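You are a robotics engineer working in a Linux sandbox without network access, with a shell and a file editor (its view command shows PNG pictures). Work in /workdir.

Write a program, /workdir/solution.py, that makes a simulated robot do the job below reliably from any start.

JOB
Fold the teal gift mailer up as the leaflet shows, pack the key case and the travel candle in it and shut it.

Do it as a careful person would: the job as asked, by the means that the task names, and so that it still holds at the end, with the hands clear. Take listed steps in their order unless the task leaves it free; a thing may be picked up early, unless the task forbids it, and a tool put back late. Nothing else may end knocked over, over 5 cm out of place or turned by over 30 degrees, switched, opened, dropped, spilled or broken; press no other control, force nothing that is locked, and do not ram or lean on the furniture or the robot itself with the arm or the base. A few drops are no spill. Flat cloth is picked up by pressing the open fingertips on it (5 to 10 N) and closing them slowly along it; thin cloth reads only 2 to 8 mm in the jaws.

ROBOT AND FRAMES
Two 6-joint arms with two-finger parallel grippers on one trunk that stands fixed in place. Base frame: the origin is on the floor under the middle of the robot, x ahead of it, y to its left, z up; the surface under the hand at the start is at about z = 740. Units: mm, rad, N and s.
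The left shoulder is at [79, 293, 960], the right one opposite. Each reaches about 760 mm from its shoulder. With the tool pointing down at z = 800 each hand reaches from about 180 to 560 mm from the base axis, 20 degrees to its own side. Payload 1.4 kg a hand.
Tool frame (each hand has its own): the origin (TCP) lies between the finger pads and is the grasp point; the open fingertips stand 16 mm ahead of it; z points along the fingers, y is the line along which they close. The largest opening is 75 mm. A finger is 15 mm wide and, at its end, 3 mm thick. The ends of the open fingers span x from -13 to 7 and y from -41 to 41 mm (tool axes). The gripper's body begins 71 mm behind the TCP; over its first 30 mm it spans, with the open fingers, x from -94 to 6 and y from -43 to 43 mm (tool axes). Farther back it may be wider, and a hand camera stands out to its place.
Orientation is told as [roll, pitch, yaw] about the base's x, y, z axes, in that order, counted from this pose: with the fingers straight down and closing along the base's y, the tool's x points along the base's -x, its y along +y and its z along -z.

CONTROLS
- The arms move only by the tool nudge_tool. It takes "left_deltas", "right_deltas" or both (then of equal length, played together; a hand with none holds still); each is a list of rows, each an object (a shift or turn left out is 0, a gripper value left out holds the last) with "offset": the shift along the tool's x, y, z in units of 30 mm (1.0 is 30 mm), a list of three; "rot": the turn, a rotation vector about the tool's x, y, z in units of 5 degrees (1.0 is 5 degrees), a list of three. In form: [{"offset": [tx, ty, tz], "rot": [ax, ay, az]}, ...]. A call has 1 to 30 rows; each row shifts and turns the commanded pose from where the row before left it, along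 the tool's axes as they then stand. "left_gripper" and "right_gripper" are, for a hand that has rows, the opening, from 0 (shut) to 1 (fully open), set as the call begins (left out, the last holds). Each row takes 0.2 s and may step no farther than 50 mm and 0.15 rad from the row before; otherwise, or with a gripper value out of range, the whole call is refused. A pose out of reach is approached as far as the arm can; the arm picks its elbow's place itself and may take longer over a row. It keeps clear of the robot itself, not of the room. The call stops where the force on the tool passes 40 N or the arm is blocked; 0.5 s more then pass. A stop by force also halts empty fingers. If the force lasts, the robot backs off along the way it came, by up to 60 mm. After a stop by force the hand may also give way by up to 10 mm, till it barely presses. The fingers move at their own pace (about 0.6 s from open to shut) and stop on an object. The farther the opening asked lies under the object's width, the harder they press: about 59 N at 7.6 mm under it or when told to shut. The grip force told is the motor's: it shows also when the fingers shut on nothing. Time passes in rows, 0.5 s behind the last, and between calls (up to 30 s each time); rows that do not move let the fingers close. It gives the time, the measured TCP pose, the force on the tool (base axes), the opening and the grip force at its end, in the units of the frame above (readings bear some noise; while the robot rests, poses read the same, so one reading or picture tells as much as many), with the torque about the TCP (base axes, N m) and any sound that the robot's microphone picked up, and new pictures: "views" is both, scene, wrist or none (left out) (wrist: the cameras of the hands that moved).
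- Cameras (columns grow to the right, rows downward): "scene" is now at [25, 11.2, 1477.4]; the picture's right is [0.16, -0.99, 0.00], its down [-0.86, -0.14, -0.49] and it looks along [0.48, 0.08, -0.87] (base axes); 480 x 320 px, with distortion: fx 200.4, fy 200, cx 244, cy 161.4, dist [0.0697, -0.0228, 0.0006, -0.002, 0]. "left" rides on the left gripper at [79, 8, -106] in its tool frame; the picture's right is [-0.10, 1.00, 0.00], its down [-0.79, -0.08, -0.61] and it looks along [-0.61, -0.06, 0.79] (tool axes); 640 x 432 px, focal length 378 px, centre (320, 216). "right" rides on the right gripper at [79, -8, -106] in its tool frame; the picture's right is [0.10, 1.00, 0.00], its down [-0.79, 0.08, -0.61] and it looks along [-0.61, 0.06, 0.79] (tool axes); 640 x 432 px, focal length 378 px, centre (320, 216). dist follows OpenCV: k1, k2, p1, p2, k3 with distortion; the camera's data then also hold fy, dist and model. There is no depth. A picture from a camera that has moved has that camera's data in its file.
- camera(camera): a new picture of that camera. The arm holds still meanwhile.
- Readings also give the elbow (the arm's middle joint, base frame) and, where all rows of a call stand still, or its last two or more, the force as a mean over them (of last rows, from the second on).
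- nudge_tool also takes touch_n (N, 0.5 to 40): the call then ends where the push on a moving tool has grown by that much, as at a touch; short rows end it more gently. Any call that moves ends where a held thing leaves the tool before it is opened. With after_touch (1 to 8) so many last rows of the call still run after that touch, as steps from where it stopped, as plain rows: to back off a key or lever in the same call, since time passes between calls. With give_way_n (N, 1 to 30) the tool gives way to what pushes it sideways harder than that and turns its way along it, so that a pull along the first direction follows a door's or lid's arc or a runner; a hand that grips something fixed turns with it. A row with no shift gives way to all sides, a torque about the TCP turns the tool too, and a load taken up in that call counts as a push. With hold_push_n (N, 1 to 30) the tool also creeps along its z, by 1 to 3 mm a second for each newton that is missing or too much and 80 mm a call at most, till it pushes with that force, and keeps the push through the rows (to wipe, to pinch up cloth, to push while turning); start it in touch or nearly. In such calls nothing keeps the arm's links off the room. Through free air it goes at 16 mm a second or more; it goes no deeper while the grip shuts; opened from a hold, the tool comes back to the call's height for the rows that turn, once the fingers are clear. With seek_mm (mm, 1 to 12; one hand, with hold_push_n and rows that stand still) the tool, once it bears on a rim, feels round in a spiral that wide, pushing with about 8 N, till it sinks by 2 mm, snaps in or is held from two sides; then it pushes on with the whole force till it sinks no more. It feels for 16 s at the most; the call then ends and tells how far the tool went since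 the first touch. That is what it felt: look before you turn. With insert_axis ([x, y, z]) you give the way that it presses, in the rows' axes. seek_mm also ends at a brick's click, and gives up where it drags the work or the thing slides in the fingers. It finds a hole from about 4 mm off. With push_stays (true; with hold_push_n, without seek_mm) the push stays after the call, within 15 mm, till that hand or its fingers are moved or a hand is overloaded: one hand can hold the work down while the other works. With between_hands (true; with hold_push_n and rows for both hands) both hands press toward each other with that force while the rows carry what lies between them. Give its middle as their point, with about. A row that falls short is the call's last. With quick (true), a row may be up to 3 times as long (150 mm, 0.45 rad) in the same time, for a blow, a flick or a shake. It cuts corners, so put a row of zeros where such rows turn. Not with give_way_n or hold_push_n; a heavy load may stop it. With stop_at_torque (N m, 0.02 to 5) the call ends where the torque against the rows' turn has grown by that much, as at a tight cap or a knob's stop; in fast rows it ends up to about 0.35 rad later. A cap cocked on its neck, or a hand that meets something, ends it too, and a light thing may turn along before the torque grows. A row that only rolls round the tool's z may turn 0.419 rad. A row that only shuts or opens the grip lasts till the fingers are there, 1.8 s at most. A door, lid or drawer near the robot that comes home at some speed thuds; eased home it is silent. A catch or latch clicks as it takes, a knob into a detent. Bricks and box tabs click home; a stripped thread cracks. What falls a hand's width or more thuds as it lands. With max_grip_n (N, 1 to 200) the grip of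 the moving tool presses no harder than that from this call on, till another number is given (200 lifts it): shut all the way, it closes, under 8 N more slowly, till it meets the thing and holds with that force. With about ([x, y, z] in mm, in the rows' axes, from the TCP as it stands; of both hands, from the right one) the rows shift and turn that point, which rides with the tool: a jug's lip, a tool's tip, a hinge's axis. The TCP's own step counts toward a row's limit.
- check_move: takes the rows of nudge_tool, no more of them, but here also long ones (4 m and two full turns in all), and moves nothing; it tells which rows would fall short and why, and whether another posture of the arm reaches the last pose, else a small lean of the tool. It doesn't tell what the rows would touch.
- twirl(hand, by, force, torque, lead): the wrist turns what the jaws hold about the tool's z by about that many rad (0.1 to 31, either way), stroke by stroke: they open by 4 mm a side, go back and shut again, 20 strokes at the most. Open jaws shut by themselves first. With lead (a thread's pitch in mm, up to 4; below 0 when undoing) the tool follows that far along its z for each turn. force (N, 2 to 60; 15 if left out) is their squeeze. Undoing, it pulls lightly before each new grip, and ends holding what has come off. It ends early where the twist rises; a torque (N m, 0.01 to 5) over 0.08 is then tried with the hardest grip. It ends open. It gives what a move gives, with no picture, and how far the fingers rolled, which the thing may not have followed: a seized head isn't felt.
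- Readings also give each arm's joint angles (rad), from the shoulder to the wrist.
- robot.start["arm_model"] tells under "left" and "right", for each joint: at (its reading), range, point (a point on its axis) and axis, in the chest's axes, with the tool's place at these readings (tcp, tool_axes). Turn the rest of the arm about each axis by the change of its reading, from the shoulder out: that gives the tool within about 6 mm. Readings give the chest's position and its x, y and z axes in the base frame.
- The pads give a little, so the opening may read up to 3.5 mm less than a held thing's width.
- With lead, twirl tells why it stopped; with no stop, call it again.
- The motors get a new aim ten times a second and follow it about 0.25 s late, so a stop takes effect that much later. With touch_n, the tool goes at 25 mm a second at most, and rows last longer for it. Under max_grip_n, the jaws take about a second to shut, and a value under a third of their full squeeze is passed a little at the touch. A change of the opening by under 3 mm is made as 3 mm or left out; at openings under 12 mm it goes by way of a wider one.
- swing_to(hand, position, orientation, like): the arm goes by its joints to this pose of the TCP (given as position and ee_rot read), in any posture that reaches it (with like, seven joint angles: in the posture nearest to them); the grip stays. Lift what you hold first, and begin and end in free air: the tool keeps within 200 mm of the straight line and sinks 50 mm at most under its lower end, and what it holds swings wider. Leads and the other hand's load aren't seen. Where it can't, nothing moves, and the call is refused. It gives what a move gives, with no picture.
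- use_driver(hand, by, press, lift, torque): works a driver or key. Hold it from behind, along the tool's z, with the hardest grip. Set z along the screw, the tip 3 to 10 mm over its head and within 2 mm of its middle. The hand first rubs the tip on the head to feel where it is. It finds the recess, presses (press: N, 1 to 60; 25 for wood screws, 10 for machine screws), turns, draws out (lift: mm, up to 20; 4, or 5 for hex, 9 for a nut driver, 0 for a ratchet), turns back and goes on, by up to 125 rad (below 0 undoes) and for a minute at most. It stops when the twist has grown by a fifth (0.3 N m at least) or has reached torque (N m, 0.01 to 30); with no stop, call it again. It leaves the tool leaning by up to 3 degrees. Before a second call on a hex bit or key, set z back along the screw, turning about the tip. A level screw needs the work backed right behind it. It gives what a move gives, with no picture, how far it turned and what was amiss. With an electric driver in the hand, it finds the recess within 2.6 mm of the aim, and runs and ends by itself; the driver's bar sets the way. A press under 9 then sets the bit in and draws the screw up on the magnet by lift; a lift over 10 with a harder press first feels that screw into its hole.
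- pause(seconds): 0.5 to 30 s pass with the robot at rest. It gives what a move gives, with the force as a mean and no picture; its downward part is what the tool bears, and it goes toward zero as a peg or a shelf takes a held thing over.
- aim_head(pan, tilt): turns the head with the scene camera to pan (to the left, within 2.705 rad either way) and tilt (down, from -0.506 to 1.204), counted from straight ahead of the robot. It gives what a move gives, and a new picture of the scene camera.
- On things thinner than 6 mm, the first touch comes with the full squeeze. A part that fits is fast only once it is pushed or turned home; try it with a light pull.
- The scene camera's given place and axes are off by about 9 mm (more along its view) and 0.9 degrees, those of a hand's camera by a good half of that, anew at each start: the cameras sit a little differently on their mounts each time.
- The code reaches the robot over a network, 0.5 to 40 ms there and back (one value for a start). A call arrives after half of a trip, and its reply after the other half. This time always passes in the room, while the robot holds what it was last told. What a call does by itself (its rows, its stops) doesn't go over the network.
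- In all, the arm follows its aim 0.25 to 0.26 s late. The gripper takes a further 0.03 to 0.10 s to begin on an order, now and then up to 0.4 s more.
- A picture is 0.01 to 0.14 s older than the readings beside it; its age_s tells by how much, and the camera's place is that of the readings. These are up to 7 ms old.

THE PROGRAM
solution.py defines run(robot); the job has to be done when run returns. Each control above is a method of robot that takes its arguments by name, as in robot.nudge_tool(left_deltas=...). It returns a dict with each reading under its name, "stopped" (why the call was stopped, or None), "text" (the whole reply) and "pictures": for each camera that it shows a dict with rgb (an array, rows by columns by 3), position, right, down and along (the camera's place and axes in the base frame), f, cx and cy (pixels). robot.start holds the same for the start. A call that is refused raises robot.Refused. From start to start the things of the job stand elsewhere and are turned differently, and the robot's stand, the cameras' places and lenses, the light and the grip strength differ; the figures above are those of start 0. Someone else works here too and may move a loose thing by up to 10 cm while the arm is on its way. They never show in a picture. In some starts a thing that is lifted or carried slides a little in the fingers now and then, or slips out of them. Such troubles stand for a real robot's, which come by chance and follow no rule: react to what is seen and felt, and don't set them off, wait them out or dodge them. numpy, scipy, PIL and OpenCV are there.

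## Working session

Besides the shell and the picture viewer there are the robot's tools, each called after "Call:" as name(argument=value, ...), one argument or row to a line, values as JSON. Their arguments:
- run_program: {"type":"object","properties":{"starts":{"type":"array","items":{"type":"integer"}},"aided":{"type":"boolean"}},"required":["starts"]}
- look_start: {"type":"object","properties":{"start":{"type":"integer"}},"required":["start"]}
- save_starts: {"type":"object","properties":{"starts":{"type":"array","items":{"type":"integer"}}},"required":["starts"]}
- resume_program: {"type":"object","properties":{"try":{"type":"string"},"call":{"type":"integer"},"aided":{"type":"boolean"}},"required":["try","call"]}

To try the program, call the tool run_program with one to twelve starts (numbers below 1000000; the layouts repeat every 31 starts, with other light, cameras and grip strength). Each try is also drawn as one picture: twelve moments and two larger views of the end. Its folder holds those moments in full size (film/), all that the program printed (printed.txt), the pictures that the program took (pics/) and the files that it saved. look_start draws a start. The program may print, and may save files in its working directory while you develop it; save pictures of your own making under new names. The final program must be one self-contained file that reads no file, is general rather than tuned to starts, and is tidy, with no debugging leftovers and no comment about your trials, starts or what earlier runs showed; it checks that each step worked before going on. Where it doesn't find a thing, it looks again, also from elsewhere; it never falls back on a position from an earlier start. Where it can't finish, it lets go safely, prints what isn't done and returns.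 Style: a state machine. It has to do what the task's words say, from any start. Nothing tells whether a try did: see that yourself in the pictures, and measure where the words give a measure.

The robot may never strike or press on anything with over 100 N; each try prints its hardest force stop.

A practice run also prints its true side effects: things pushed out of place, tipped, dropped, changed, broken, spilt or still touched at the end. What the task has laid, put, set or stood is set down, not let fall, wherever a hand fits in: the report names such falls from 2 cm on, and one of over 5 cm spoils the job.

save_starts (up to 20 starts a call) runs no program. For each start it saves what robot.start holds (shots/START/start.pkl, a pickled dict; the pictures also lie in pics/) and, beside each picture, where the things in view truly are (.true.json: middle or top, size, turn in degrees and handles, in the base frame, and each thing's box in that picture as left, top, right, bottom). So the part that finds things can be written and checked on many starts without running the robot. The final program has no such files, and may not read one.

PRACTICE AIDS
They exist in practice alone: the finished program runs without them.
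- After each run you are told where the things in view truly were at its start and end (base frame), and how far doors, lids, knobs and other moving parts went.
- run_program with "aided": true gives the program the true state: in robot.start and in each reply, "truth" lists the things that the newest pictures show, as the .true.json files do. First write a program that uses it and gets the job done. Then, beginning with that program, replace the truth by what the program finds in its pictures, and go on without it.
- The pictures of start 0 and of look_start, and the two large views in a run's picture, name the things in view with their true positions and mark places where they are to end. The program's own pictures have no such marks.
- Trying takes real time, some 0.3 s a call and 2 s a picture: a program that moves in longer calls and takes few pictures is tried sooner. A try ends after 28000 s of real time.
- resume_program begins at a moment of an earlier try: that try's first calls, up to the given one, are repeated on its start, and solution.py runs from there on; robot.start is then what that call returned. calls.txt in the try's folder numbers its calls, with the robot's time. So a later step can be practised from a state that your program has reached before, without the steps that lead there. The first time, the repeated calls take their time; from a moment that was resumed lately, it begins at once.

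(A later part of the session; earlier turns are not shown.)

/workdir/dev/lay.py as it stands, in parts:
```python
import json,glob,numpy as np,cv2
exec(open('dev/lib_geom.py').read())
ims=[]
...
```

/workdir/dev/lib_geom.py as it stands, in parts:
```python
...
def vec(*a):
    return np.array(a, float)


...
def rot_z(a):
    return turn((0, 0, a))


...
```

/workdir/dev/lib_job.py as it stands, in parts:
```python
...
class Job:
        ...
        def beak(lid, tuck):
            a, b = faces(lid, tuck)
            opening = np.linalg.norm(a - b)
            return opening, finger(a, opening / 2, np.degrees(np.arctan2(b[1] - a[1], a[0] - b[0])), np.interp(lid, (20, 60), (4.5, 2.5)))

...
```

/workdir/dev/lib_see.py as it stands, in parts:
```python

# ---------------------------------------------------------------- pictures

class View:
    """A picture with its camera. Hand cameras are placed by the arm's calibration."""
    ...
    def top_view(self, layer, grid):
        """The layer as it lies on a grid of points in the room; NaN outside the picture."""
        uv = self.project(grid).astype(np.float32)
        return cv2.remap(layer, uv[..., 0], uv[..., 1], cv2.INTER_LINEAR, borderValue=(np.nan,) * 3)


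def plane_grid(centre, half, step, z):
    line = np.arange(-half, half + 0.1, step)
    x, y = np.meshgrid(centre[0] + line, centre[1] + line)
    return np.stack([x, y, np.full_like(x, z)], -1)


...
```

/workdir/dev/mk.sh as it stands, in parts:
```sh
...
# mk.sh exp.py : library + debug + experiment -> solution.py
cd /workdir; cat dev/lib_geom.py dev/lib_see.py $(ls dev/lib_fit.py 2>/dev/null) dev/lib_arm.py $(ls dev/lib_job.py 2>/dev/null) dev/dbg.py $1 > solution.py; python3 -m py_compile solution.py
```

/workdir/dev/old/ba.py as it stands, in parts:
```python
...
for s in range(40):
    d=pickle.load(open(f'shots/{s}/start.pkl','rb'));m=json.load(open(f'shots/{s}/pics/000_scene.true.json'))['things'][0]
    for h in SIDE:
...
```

Call:
resume_program(
  try="runs/061_start29",
  call=232,
  aided=true,
)

```text
start 29: the program ran to its end; ended at 571 s after 42 calls; force stops 0; side effects: none; picture: runs/066_start29/film.png
truly, at the start (base frame, mm): teal gift mailer middle [440.0, 5.0, 741.0], turned 9.0 degrees; key case middle [272.0, 291.0, 748.0], turned 137.0 degrees; teal gift mailer inside top [440.0, 9.0, 743.0], turned 9.0 degrees; travel candle middle [431.0, -344.0, 749.0], turned -137.0 degrees; teal gift mailer left lid wing middle [318.0, 149.0, 741.0], turned to 0.0 degrees (shut 90.0, open 0.0); teal gift mailer lid middle [416.0, 164.0, 741.0], turned to -0.0 degrees (shut 90.0, open 0.0); teal gift mailer left front ear middle [346.0, -90.0, 741.0], turned to -0.0 degrees (shut 90.0, open 0.0); teal gift mailer tuck flap middle [404.0, 238.0, 741.0], turned to -0.0 degrees (shut 90.0, open 0.0); teal gift mailer left back ear middle [322.0, 67.0, 741.0], turned to 0.0 degrees (shut 90.0, open 0.0); teal gift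 mailer back wall middle [428.0, 85.0, 741.0], turned to -0.0 degrees (shut 90.0, open 0.0); teal gift mailer front wall middle [452.0, -75.0, 741.0], turned to 0.0 degrees (shut 90.0, open 0.0); teal gift mailer left outer wall middle [324.0, -13.0, 741.0], turned to -0.0 degrees (shut 90.0, open 0.0); teal gift mailer left wall top middle [291.0, -18.0, 741.0], turned to -0.0 degrees (shut 90.0, open 0.0); teal gift mailer right lid wing middle [513.0, 179.0, 741.0], turned to 0.0 degrees (shut 90.0, open 0.0); teal gift mailer left inner wall middle [259.0, -23.0, 741.0], turned to -0.0 degrees (shut 90.0, open 0.0); teal gift mailer right back ear middle [534.0, 100.0, 741.0], turned to 0.0 degrees (shut 90.0, open 0.0)
truly, at the end (base frame, mm): teal gift mailer middle [400.0, -20.0, 741.0], turned -90.0 degrees; key case middle [401.0, 9.0, 751.0], turned -179.0 degrees; travel candle middle [393.0, -47.0, 752.0], turned -136.0 degrees; teal gift mailer left wall top middle [400.0, 65.0, 801.0], turned to 81.1 degrees (shut 90.0, open 0.0); teal gift mailer right wall top middle [400.0, -106.0, 801.0], turned to 80.4 degrees (shut 90.0, open 0.0); teal gift mailer left front ear middle [371.0, 65.0, 770.0], turned to 89.4 degrees (shut 90.0, open 0.0); teal gift mailer left outer wall middle [400.0, 68.0, 771.0], turned to 89.6 degrees (shut 90.0, open 0.0); teal gift mailer right outer wall middle [400.0, -109.0, 771.0], turned to 89.6 degrees (shut 90.0, open 0.0); teal gift mailer left inner wall middle [400.0, 61.0, 773.0], turned to 98.1 degrees (shut 90.0, open 0.0); teal gift mailer left lid wing middle [401.0, 57.0, 777.0], turned to 89.0 degrees (shut 90.0, open 0.0); teal gift mailer right inner wall middle [400.0, -102.0, 773.0], turned to 98.8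 degrees (shut 90.0, open 0.0); teal gift mailer right lid wing middle [401.0, -98.0, 777.0], turned to 89.0 degrees (shut 90.0, open 0.0); teal gift mailer lid middle [400.0, -20.0, 798.0], turned to 91.4 degrees (shut 90.0, open 0.0); teal gift mailer front wall middle [348.0, -20.0, 771.0], turned to 89.2 degrees (shut 90.0, open 0.0); teal gift mailer tuck flap middle [351.0, -20.0, 770.0], turned to 88.1 degrees (shut 90.0, open 0.0); teal gift mailer back wall middle [451.0, -20.0, 771.0], turned to 91.2 degrees (shut 90.0, open 0.0)
truly, parts that move: teal gift mailer left lid wing turns from 90 (shut) to 0 (open) degrees: 0 at the start, 0 to 89 on the way, 89 at the end; teal gift mailer lid turns from 90 (shut) to 0 (open) degrees: -0 at the start, -9.4 to 91.4 on the way, 91.4 at the end; teal gift mailer left front ear turns from 90 (shut) to 0 (open) degrees: -0 at the start, -0 to 89.5 on the way, 89.4 at the end; teal gift mailer tuck flap turns from 90 (shut) to 0 (open) degrees: -0 at the start, -0 to 116.2 on the way, 88.1 at the end; teal gift mailer left back ear turns from 90 (shut) to 0 (open) degrees: 0 at the start, 0 to 0 on the way, 0 at the end; teal gift mailer back wall turns from 90 (shut) to 0 (open) degrees: -0 at the start, -0 to 91.3 on the way, 91.2 at the end; teal gift mailer front wall turns from 90 (shut) to 0 (open) degrees: 0 at the start, 0 to 89.5 on the way, 89.2 at the end; teal gift mailer left outer wall turns from 90 (shut) to 0 (open) degrees: -0 at the start, -0 to 89.7 on the way, 89.6 at the end
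236 502s wall held [-18.4  83.6  45.1] 8.7 ba=89 tu=43 wL=87 wR=87 | [427.8  -2.  -89.2] 
240 513s tuck held [ 31.4  52.9 184.8] 2.1 ba=89 tu=44 wL=87 wR=87 | [472.3  82.  -91.1] 
241 514s tuck over [ 42.6  55.2 174.8] ba=89 li=-9 tu=67 wL=87 wR=87 | [472.3  82.  -91.1] 
242 516s tuck over [ 42.   54.1 161.5] ba=87 li=-9 tu=89 wL=87 wR=87 | [472.6  82.  -91. ] 
243 517s tuck over [ 40.6  52.5 150.3] ba=87 li=-6 tu=105 wL=87 wR=87 | [475.4  83.  -89. ] 
247 526s free ba=90 tu=54 wL=87 wR=88 | [472.6  82.2 -91. ] 
254 538s moved ba=90 tu=54 wL=87 wR=87 | [398.4 -20.  -89.8] 
256 543s over tuck [ 12.2   9.7 201.7] ba=90 tu=54 wL=87 wR=87 | [398.4 -20.1 -89.8] 
257 544s down 1.5 53.6 [ 17.6   9.8 185.9] [ 16.8 184. ] ba=90 tu=55 wL=87 wR=87 | [398.4 -20.1 -89.8] 
258 546s down 2.5 75 [ 11.2   9.4 174. ] [  8.4 169.9] ba=90 li=5 tu=65 wL=87 wR=87 | [398.4 -20.  -89.8] 
259 547s down 3.5 92 [  6.9  11.2 161.4] [  5.5 157.4] ba=91 li=8 tu=81 wL=87 wR=87 | [398.4 -20.  -89.8] 
260 548s down 3.5 108 [  5.4  11.4 150.5] [  7.7 146.5] ba=91 li=9 tu=98 wL=87 wR=87 | [398.4 -20.  -89.8] 
261 549s beak 4 116 [ 41.   12.  142.3] [ 47.1 142. ] 38.1 ba=91 li=11 tu=108 wL=87 wR=87 | [398.4 -20.  -89.8] 
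262 550s beak 14 116 [ 29.6  11.6 138.8] [ 32.9 140. ] 38.4 ba=91 li=13 tu=114 wL=87 wR=87 | [398.4 -20.  -89.8] 
263 552s beak 25 116 [ 17.   11.7 133.6] [ 18.1 135. ] 38.4 ba=91 li=22 tu=116 wL=87 wR=87 | [398.4 -20.  -89.8] 
264 553s beak 35 116 [  3.1  12.7 125.6] [  5.6 128. ] 38.4 ba=91 li=33 tu=115 wL=87 wR=87 | [398.3 -21.  -90.1] 
265 554s beak 45 116 [ -9.2  11.  110.6] [ -5.5 119. ] 38.4 ba=91 li=47 tu=114 wL=88 wR=88 | [399.4 -20.7 -90.3] 
266 556s beak 55 116 [-18.2  11.4  97.9] [-14.8 108.2] 38.4 ba=91 li=58 tu=113 wL=88 wR=88 | [399.4 -20.7 -90.3] 
267 557s beak 64 116 [-24.3  10.5  88.1] [-21.5  97.3] 38.1 ba=91 li=65 tu=113 wL=88 wR=88 | [400.3 -20.  -90.1] 
268 559s tuck let go [-24.7  12.6  91.8] ba=91 li=66 tu=105 wL=88 wR=88 | [399.8 -20.5 -90.1] 
269 561s shut [-26.4  10.5  61.6] ba=91 li=88 tu=91 wL=89 wR=89 | [399.7 -20.2 -89.9] 
270 562s pressed [-29.7  13.4  56.4] ba=91 li=91 tu=88 wL=89 wR=89 | [399.7 -20.2 -89.9] 
271 564s off ba=91 li=91 tu=88 wL=89 wR=89 | [399.7 -20.2 -89.9] 
274 571s end ba=91 li=91 tu=88 wL=89 wR=89 | [399.8 -20.2 -90. ]
```

View /workdir/runs/066_start29/film.png

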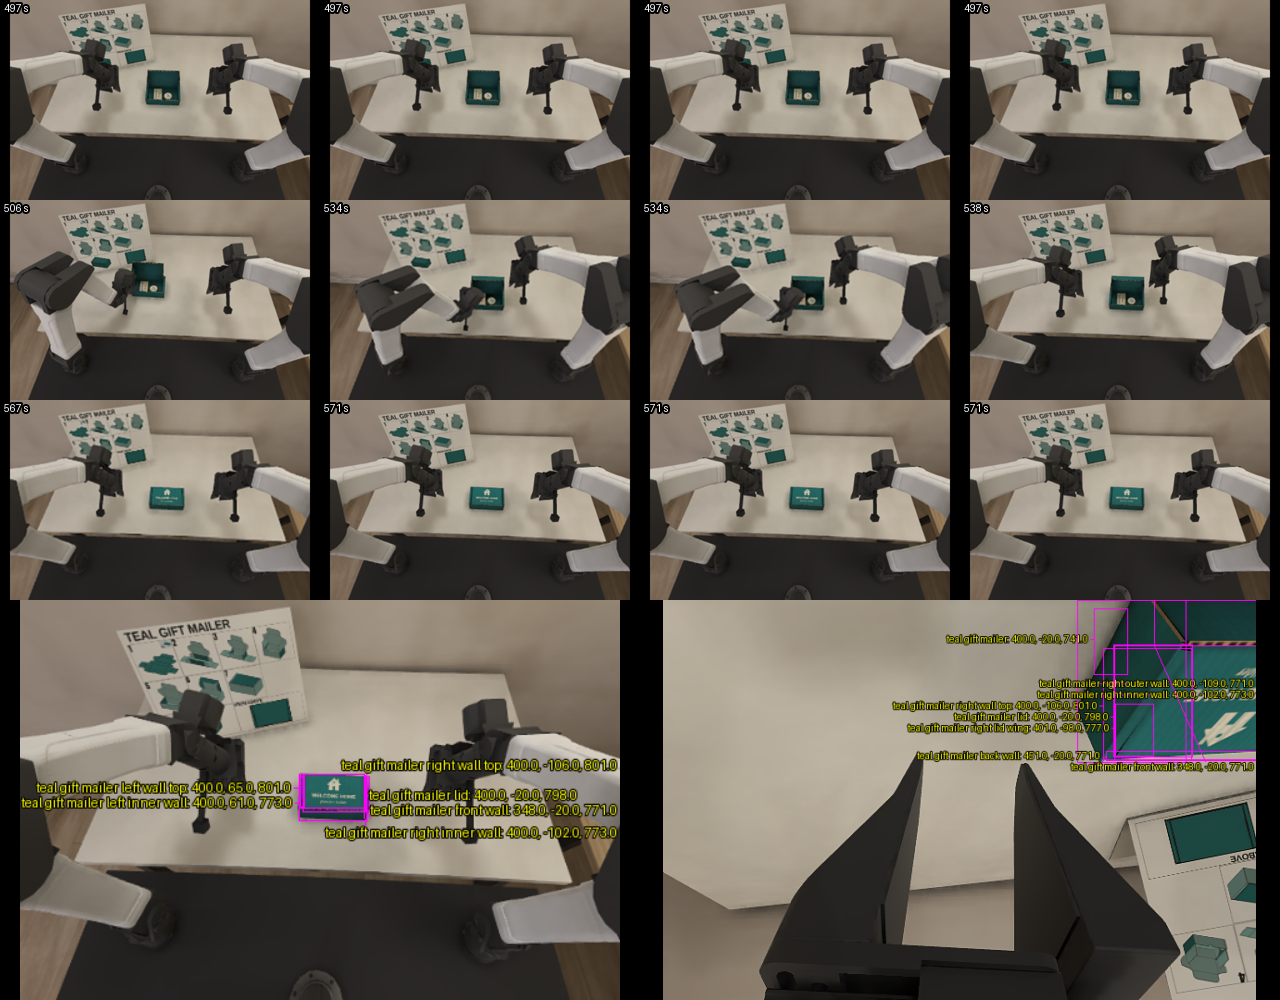

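```bash
cd /workdir
cp dev/lib_job.py dev/old/lib_job_066.py; python3 - <<'E'
import pickle
log=pickle.load(open('/workdir/runs/066_start29/log.pkl','rb'))[0]
for e in log:
    if e['n'] in (269,270,271): print(e['reply']['text'][:900]); print(e['reply'].get('heard'))
E
```

```text
time: 561.4
left_position: [347.6, 202.2, 881.4]
left_ee_rot: [-0.166, -0.357, 0.052]
left_contact_force: [-2.6, -0.2, -1.0]
left_ft_torque: [-0.02, -0.04, 0.02]
left_width: 35.7
left_grasp_force: 0.1
left_joint angles: [0.258, 0.007, 0.0, 2.234, 0.511, 1.518, 0.29]
left_elbow: [81.0, 293.9, 1224.0]
right_position: [357.7, -39.9, 817.3]
right_ee_rot: [0.321, -0.922, 1.298]
right_contact_force: [-4.2, -0.6, 3.5]
right_ft_torque: [0.0, -0.14, -0.03]
right_width: 38.1
right_grasp_force: 0.2
right_joint angles: [0.438, 0.494, 0.0, 2.094, 0.136, 0.679, -0.819]
right_elbow: [192.1, -237.9, 1192.0]
right joints allow a turn about the tool's z of: [2.967, -1.222]
chest position: [-0.0, 0.0, 960.0]
chest axes: [[1.0, 0.0, 0.0], [0.0, 1.0, 0.0], [0.0, 0.0, 1.0]]
head pan, tilt: [0.042, 1.11]
None
time: 562.5
left_position: [347.6, 202.2, 881.4]
left_ee_rot: [-0.166, -0.357, 0.052]
left_contact_force: [-2.3, 0.7, -0.5]
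left_mean force: [-2.27, 0.24, -0.33]
left_ft_torque: [-0.03, -0.05, 0.05]
left_width: 35.7
left_grasp_force: 0.0
left_joint angles: [0.258, 0.007, 0.0, 2.234, 0.511, 1.518, 0.29]
left_elbow: [81.0, 293.9, 1224.0]
right_position: [354.5, -42.5, 812.6]
right_ee_rot: [0.339, -0.899, 1.281]
right_contact_force: [-0.5, -0.6, 7.4]
right_mean force: [-1.11, -0.15, 7.62]
right_ft_torque: [0.02, -0.14, 0.02]
right_width: 38.1
right_grasp_force: 0.0
right_joint angles: [0.438, 0.503, 0.0, 2.094, 0.152, 0.688, -0.82]
right_elbow: [193.2, -237.9, 1190.8]
right joints allow a turn about the tool's z of: [2.967, -1.222]
chest position: [-0.1, 0.0, 960.0]
chest axes: [[1.0, 0.0, 0.0001], [0.0, 1.0, 0.0], [-0.0001, 0.0, 1.0]]
head pan, tilt: [0.042, 1.11]
None
time: 564.1
left_position: [347.7, 202.2, 881.5]
left_ee_rot: [-0.166, -0.357, 0.052]
left_contact_force: [-1.7, 1.4, -0.3]
left_ft_torque: [-0.01, -0.07, 0.08]
left_width: 35.7
left_grasp_force: 0.1
left_joint angles: [0.258, 0.007, 0.0, 2.234, 0.511, 1.518, 0.29]
left_elbow: [81.0, 293.9, 1224.0]
right_position: [355.5, -39.8, 850.5]
right_ee_rot: [0.333, -0.925, 1.288]
right_contact_force: [1.6, 0.9, -2.6]
right_ft_torque: [0.03, -0.09, -0.01]
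right_width: 38.1
right_grasp_force: 0.1
right_joint angles: [0.438, 0.405, 0.0, 2.066, 0.253, 0.672, -0.812]
right_elbow: [172.0, -246.8, 1203.0]
right joints allow a turn about the tool's z of: [2.967, -1.222]
chest position: [-0.0, 0.0, 960.0]
chest axes: [[1.0, 0.0, 0.0], [0.0, 1.0, 0.0], [0.0, 0.0, 1.0]]
head pan, tilt: [0.042, 1.11]
None
```

```bash
cd /workdir; python3 dev/lay.py; python3 - <<'E'
import json,glob,numpy as np
for s in range(31):
    T={}
    for f in glob.glob(f'/workdir/shots/{s}/pics/*.true.json'):
        for t in json.load(open(f))['things']: T[t['name']]=t
    b=T['teal gift mailer']
    print(s,[round(x) for x in b['centre'][:2]],round(b['yaw']),*[(n[:3],[round(x) for x in T[n]['centre'][:2]],round(T[n]['yaw'])) for n in T if 'teal' not in n])
E
```

```text
0 [477, 52] 150 ('key', [432, 386], -79) ('tra', [519, -294], 9)
1 [414, -82] 76 ('key', [224, 152], -25) ('tra', [228, -239], -43)
2 [344, 55] -110 ('key', [373, 431], 99) ('tra', [273, -262], -85)
3 [376, -16] -82 ('key', [475, 291], -176) ('tra', [473, -322], -135)
4 [466, -114] -114 ('key', [356, 83], 35) ('tra', [307, -342], -115)
5 [488, -92] 20 ('key', [609, 182], -150) ('tra', [504, -325], 161)
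6 [460, 110] -117 ('key', [345, 346], 177) ('tra', [593, -232], -9)
7 [544, -1] 107 ('key', [541, 363], -64) ('tra', [458, -224], 131)
8 [348, -123] 126 ('key', [248, 161], -124) ('tra', [397, -487], 107)
9 [386, -30] 12 ('key', [453, 357], -55) ('tra', [487, -233], -130)
10 [403, -59] 1 ('key', [526, 300], 78) ('tra', [443, -235], 97)
11 [430, -62] -91 ('key', [496, 262], -178) ('tra', [567, -264], -3)
12 [438, -76] 140 ('key', [527, 141], -52) ('tra', [552, -301], 105)
13 [466, -43] -128 ('key', [292, 281], 63) ('tra', [449, -296], -145)
14 [461, 108] -147 ('key', [483, 328], 23) ('tra', [394, -219], -4)
15 [504, 80] 3 ('key', [366, 387], -6) ('tra', [408, -229], -23)
16 [434, 64] -118 ('key', [450, 391], 145) ('tra', [426, -241], -18)
17 [502, 33] 62 ('key', [428, 391], -85) ('tra', [310, -185], 157)
18 [317, 106] -118 ('key', [341, 361], -126) ('tra', [477, -266], 118)
19 [397, -67] -107 ('key', [350, 156], 95) ('tra', [213, -180], -44)
20 [420, -180] -25 ('key', [422, 357], -34) ('tra', [521, -372], -1)
21 [431, -227] 85 ('key', [420, 171], 92) ('tra', [278, -389], 53)
22 [536, -111] 125 ('key', [554, 137], 115) ('tra', [564, -412], 74)
23 [513, -48] 49 ('key', [422, 293], -88) ('tra', [692, -271], 175)
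24 [471, 25] 54 ('key', [372, 422], -69) ('tra', [553, -159], 131)
25 [412, 60] -114 ('key', [410, 409], -144) ('tra', [449, -161], -26)
26 [465, -1] -113 ('key', [340, 155], -98) ('tra', [472, -269], 50)
27 [418, 71] 44 ('key', [492, 348], -175) ('tra', [543, -194], 22)
28 [408, -56] -57 ('key', [485, 287], -150) ('tra', [629, -212], 74)
29 [440, 5] 9 ('key', [272, 291], 137) ('tra', [431, -344], -137)
30 [298, 89] -82 ('key', [438, 314], -31) ('tra', [312, -157], -17)
```

View /workdir/v/a.png

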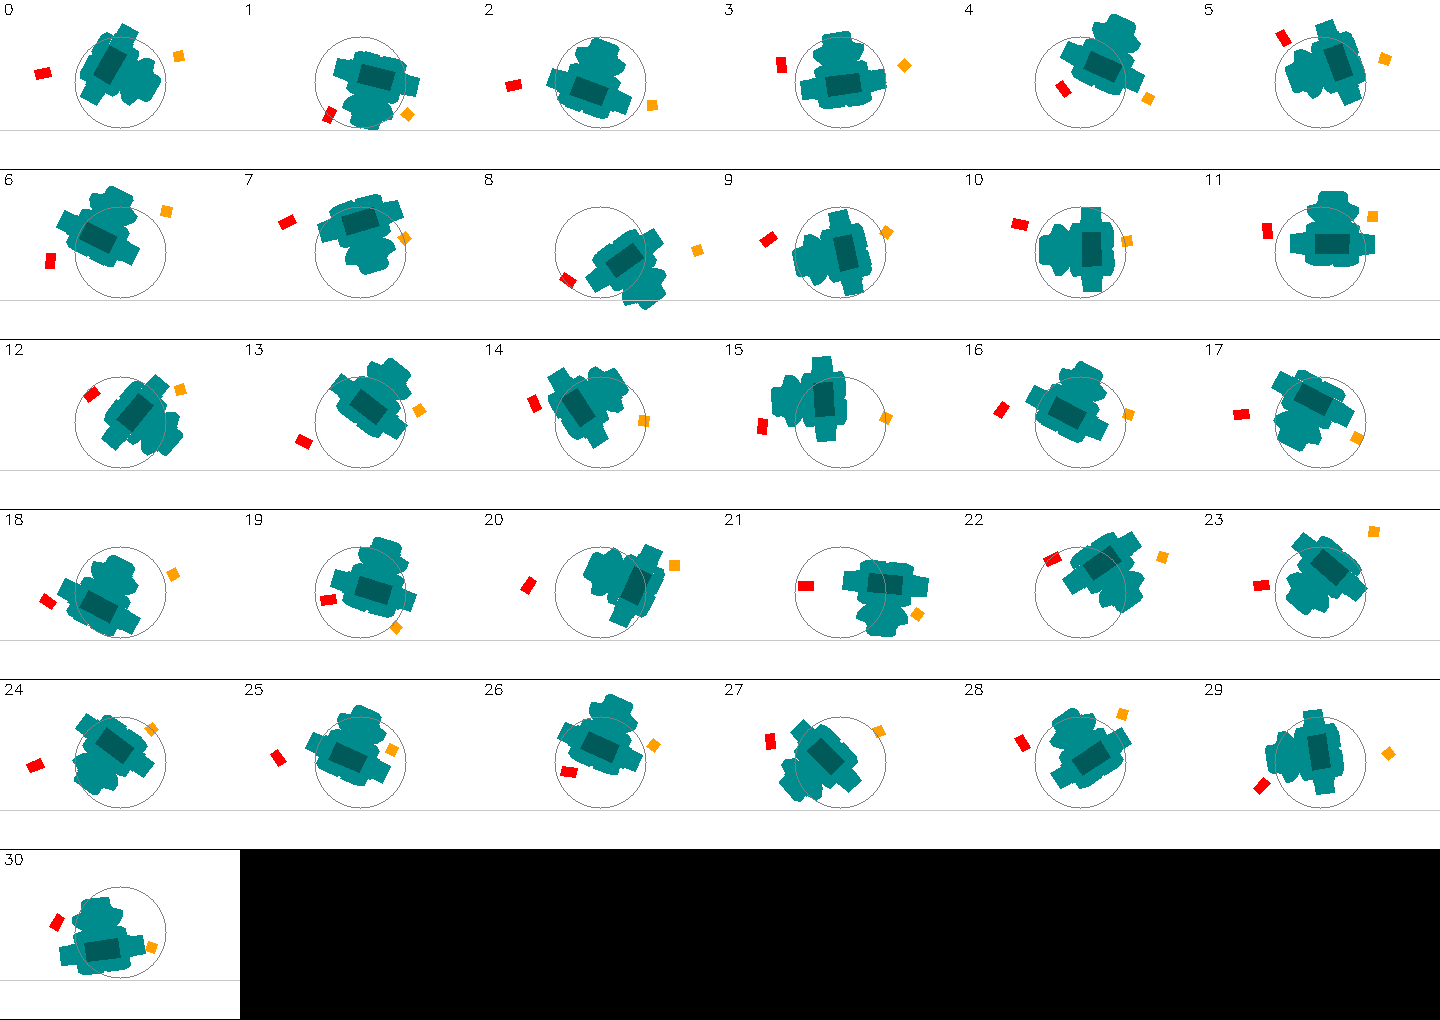

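```bash
cd /workdir; cat > /tmp/v1.py <<'E'
import pickle,sys
exec(open('dev/lib_geom.py').read()+open('dev/lib_see.py').read())
ims=[]
for s in map(int,sys.argv[1].split(',')):
    st=pickle.load(open(f'shots/{s}/start.pkl','rb'));v=View(st['pictures']['scene'])
    x,y=np.meshgrid(np.arange(1100,50,-4.),np.arange(800,-800,-4.),indexing='ij')
    im=v.top_view(v.rgb.astype('f4'),np.stack([x,y,np.full_like(x,745)],-1));im=np.nan_to_num(im).astype('uint8')[...,::-1].copy()
    for p in((400,400),(400,-400),(445,0)):cv2.circle(im,(int((800-p[1])/4),int((1100-p[0])/4)),2,(0,0,255))
    cv2.putText(im,str(s),(3,14),0,.5,(0,0,255));ims.append(im)
cv2.imwrite('v/a.png',np.vstack([np.hstack(ims[i:i+4]) for i in range(0,len(ims),4)]))
E
python3 /tmp/v1.py 0,1,2,4,5,6,7,8,12,14,15,17,20,22,23,30
```

```text
(no output)
```

View /workdir/v/a.png

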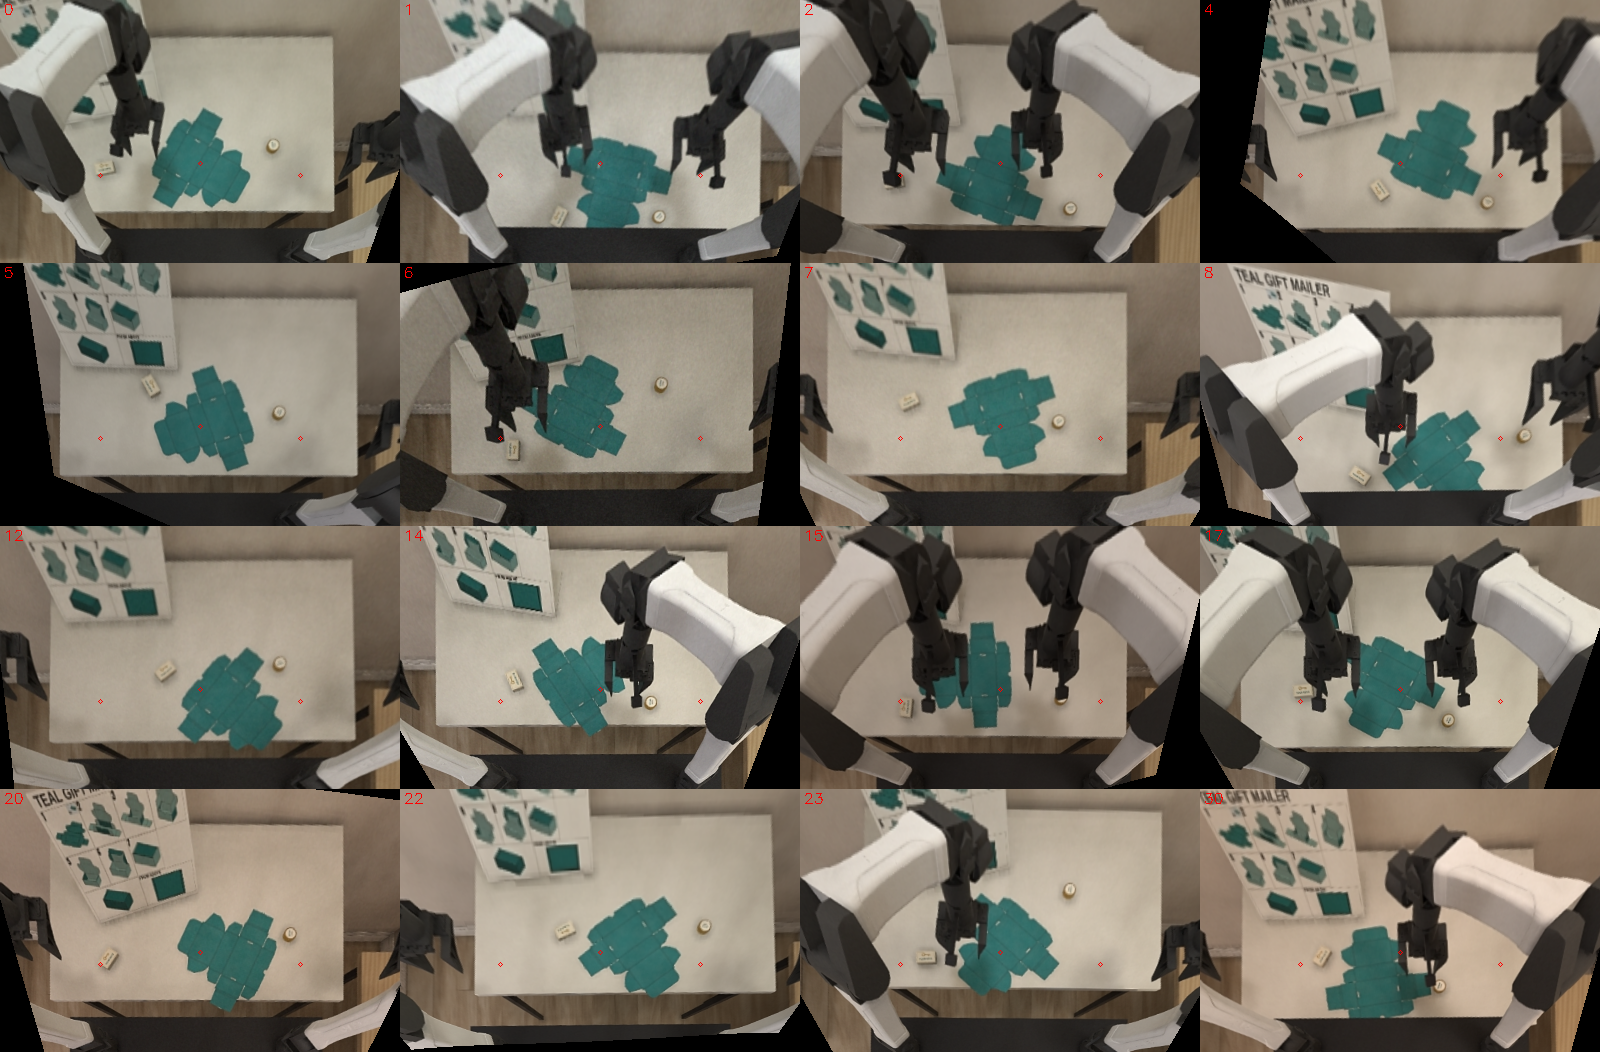

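```bash
cd /workdir; cat > /tmp/v2.py <<'E'
import json,glob,cv2,numpy as np
K=[];C=[]
for s in range(40):
    for cam in('left','right'):
        for f in glob.glob(f'shots/{s}/pics/*{cam}.true.json'):
            for t in json.load(open(f))['things']:
                if t['name'] in('key case','travel candle'):
                    b=[v for k,v in t.items() if 'box' in k or 'picture' in k][0]
                    if b[0]>5 and b[1]>5 and b[2]<635 and b[3]<427:
                        im=cv2.imread(f.replace('.true.json','.png'));cx,cy=(b[0]+b[2])//2,(b[1]+b[3])//2
                        c=cv2.getRectSubPix(im,(130,130),(cx,cy));c=cv2.resize(c,(195,195),interpolation=cv2.INTER_CUBIC);cv2.putText(c,f'{s}{cam[0]}',(3,14),0,.5,(0,0,255))
                        (K if 'key' in t['name'] else C).append(c)
print(len(K),len(C));print(t)
A=(K[:16]+[K[0]*0]*16)[:16]+(C[:16]+[K[0]*0]*16)[:16]
cv2.imwrite('v/a.png',np.vstack([np.hstack(A[i:i+8]) for i in range(0,32,8)]))
E
python3 /tmp/v2.py
```

```text
Traceback (most recent call last):
  File "/tmp/v2.py", line 8, in <module>
    b=[v for k,v in t.items() if 'box' in k or 'picture' in k][0]
      ~~~~~~~~~~~~~~~~~~~~~~~~~~~~~~~~~~~~~~~~~~~~~~~~~~~~~~~~^^^
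IndexError: list index out of range
```

View /workdir/v/a.png

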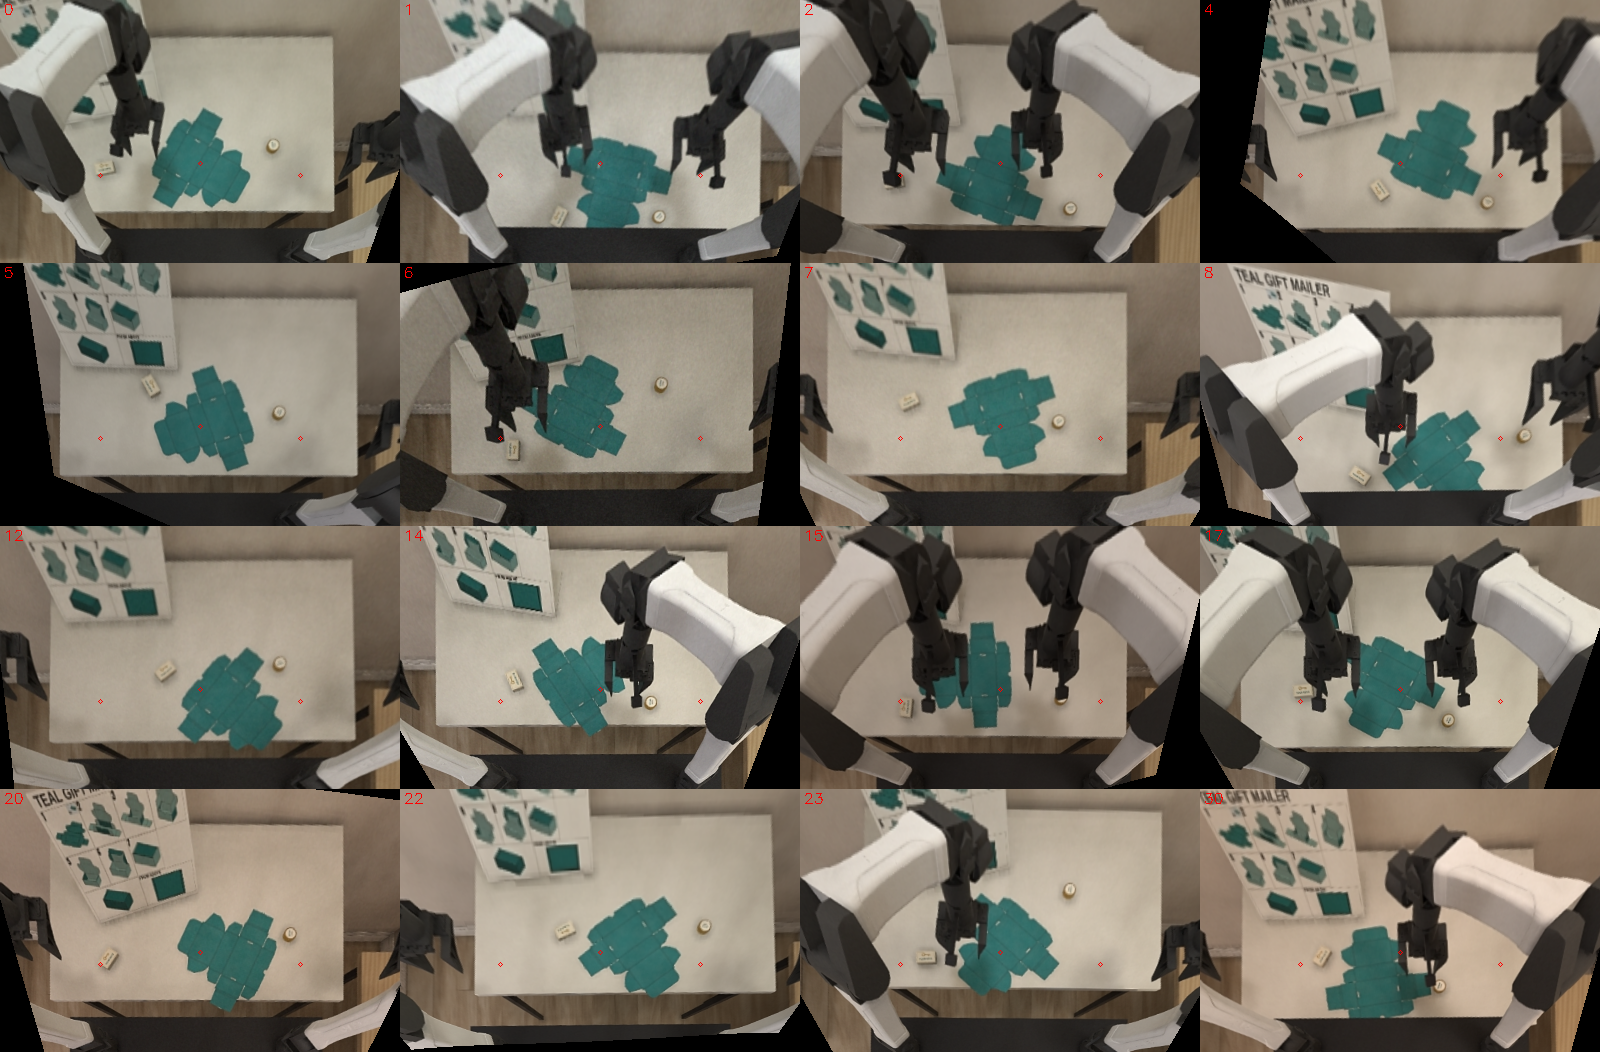

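```bash
cd /workdir; python3 -c "
import json,glob
f=glob.glob('shots/3/pics/*scene.true.json')[0]
print([t for t in json.load(open(f))['things'] if t['name'] in('key case','travel candle')])"; sed -i "s/if 'box' in k or 'picture' in k/if isinstance(v,list) and len(v)==4/" /tmp/v2.py; python3 /tmp/v2.py
```

```text
[{'name': 'key case', 'centre': [475.0, 291.0, 748.0], 'size': [75.0, 45.0, 17.0], 'yaw': -176.0, 'tilt': 0, 'foot_top_z': [740.0, 757.0], 'box': [139, 146, 155, 169]}, {'name': 'travel candle', 'centre': [473.0, -322.0, 749.0], 'size': [49.0, 49.0, 18.0], 'yaw': -135.0, 'tilt': 0, 'foot_top_z': [740.0, 758.0], 'box': [317, 141, 333, 156]}]Traceback (most recent call last):
  File "/tmp/v2.py", line 8, in <module>
    b=[v for k,v in t.items() if isinstance(v,list) and len(v)==4][0]
      ~~~~~~~~~~~~~~~~~~~~~~~~~~~~~~~~~~~~~~~~~~~~~~~~~~~~~~~~~~~~^^^
IndexError: list index out of range
```

```bash
cd /workdir; sed -i "s/b=\[v for.*/b=t.get('box',[0]*4)/" /tmp/v2.py; python3 /tmp/v2.py | cut -c1-200
```

```text
27 25
{'name': 'teal gift mailer lid', 'centre': [218.0, -217.0, 741.0], 'moves': 'turns', 'axis': [-0.59, 0.81, 0.0], 'pivot': [258.0, -188.0, 741.0], 'now': -0.0, 'shut_open': [90.0, 0.0], 'box': [376, 0,
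```

View /workdir/v/a.png

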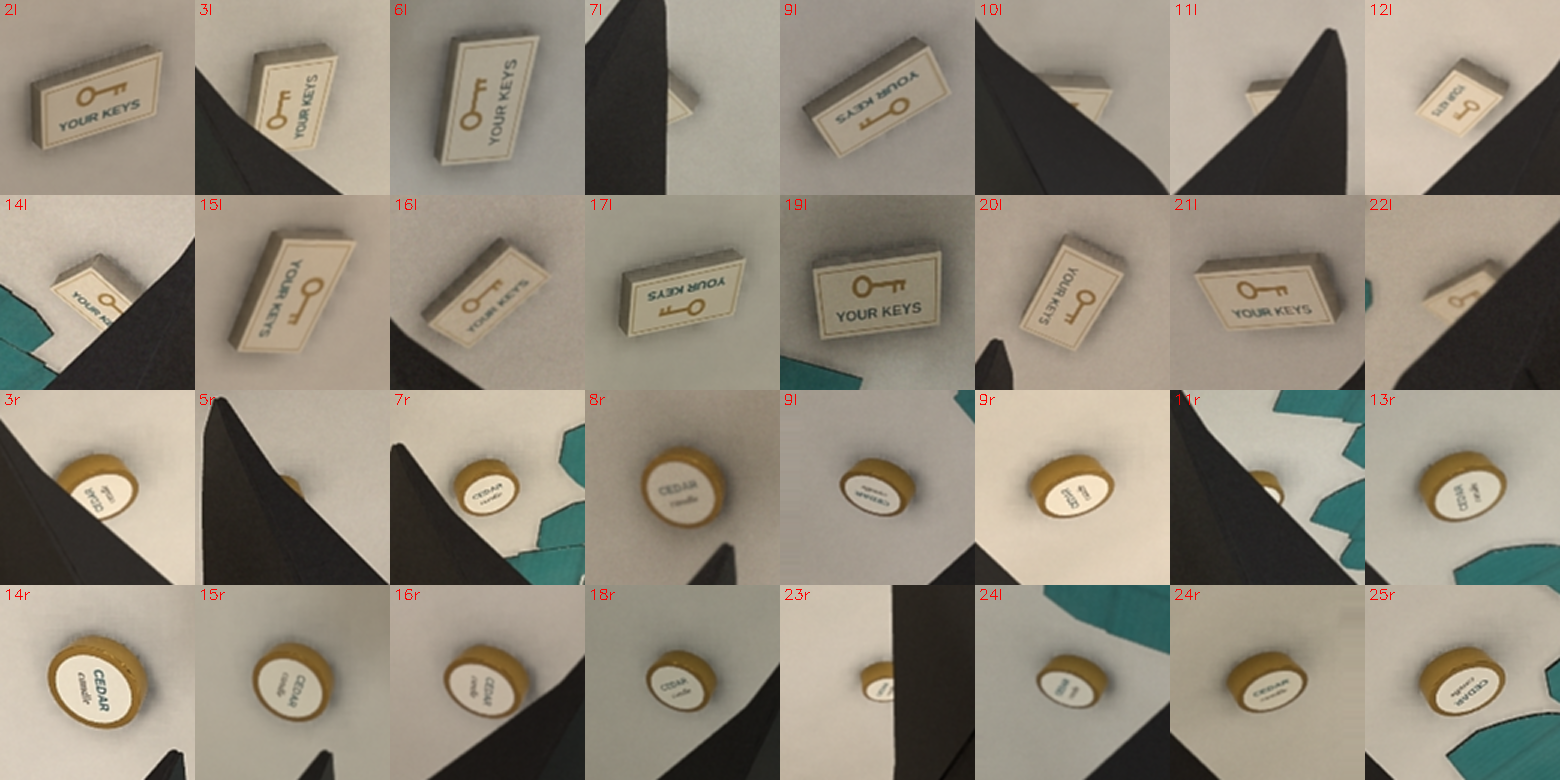

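```bash
cd /workdir; cat > /tmp/v3.py <<'E'
import json,glob,pickle
exec(open('dev/lib_geom.py').read()+open('dev/lib_see.py').read())
ims=[]
for s,name,cam,z in ((19,'key case','left',757),(17,'key case','left',757),(2,'key case','left',757),(14,'travel candle','right',758),(8,'travel candle','right',758),(12,'key case','scene',757),(20,'key case','scene',757),(12,'travel candle','scene',758)):
    st=pickle.load(open(f'shots/{s}/start.pkl','rb'));v=View(st['pictures'][cam])
    t=[t for t in json.load(open(glob.glob(f'shots/{s}/pics/*{cam}.true.json')[0]))['things'] if t['name']==name][0]
    b=t['box'];d=v.axes@np.r_[(vec((b[0]+b[2])/2,(b[1]+b[3])/2)-v.centre)/v.f,1];c=v.pos+d*(z-6-v.pos[2])/d[2]
    if cam=='scene':c=vec(*t['centre'])
    g=plane_grid((0,0),55,0.6,0)@rot_z(t['yaw']).T+(c[0],c[1],z)
    im=v.top_view(v.image,g);yel=(im[...,0]+im[...,1])/2-im[...,2];gr=im.mean(-1);red=(im[...,0]-im[...,2])/(gr+.03)
    row=[np.clip(im[...,::-1]*230,0,255),np.dstack([np.clip(red*300+100,0,255)]*3),np.dstack([np.clip(np.log(gr/np.nanmedian(gr))*250+150,0,255)]*3)]
    print(s,name,cam,np.nanpercentile(red,[2,30,50,80,90,98]).round(2),np.nanpercentile(gr,[2,30,50,80,98]).round(2))
    ims.append(np.vstack([np.nan_to_num(r)[::-1] for r in row]))
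cv2.imwrite('v/a.png',np.hstack(ims).astype('uint8'))
E
python3 /tmp/v3.py
```

```text
19 key case left [-0.63  0.04  0.06  0.11  0.13  0.27] [0.36 0.62 0.68 0.77 0.85]
17 key case left [-0.02 -0.01 -0.    0.07  0.09  0.2 ] [0.47 0.84 0.9  0.94 0.99]
2 key case left [-0.02 -0.01 -0.01  0.06  0.08  0.17] [0.48 0.82 0.88 0.91 0.94]
14 travel candle right [-0.04 -0.    0.    0.02  0.12  0.8 ] [0.22 0.87 0.93 0.98 1.07]
8 travel candle right [0.01 0.03 0.04 0.06 0.13 0.72] [0.41 0.74 0.81 0.87 0.93]
12 key case scene [0.   0.01 0.02 0.09 0.11 0.17] [0.62 0.93 0.97 0.98 1.03]
20 key case scene [-0.    0.01  0.02  0.09  0.11  0.21] [0.53 0.88 0.94 0.98 1.01]
12 travel candle scene [-0.03  0.02  0.02  0.07  0.14  0.45] [0.54 0.94 0.98 1.01 1.07]
```

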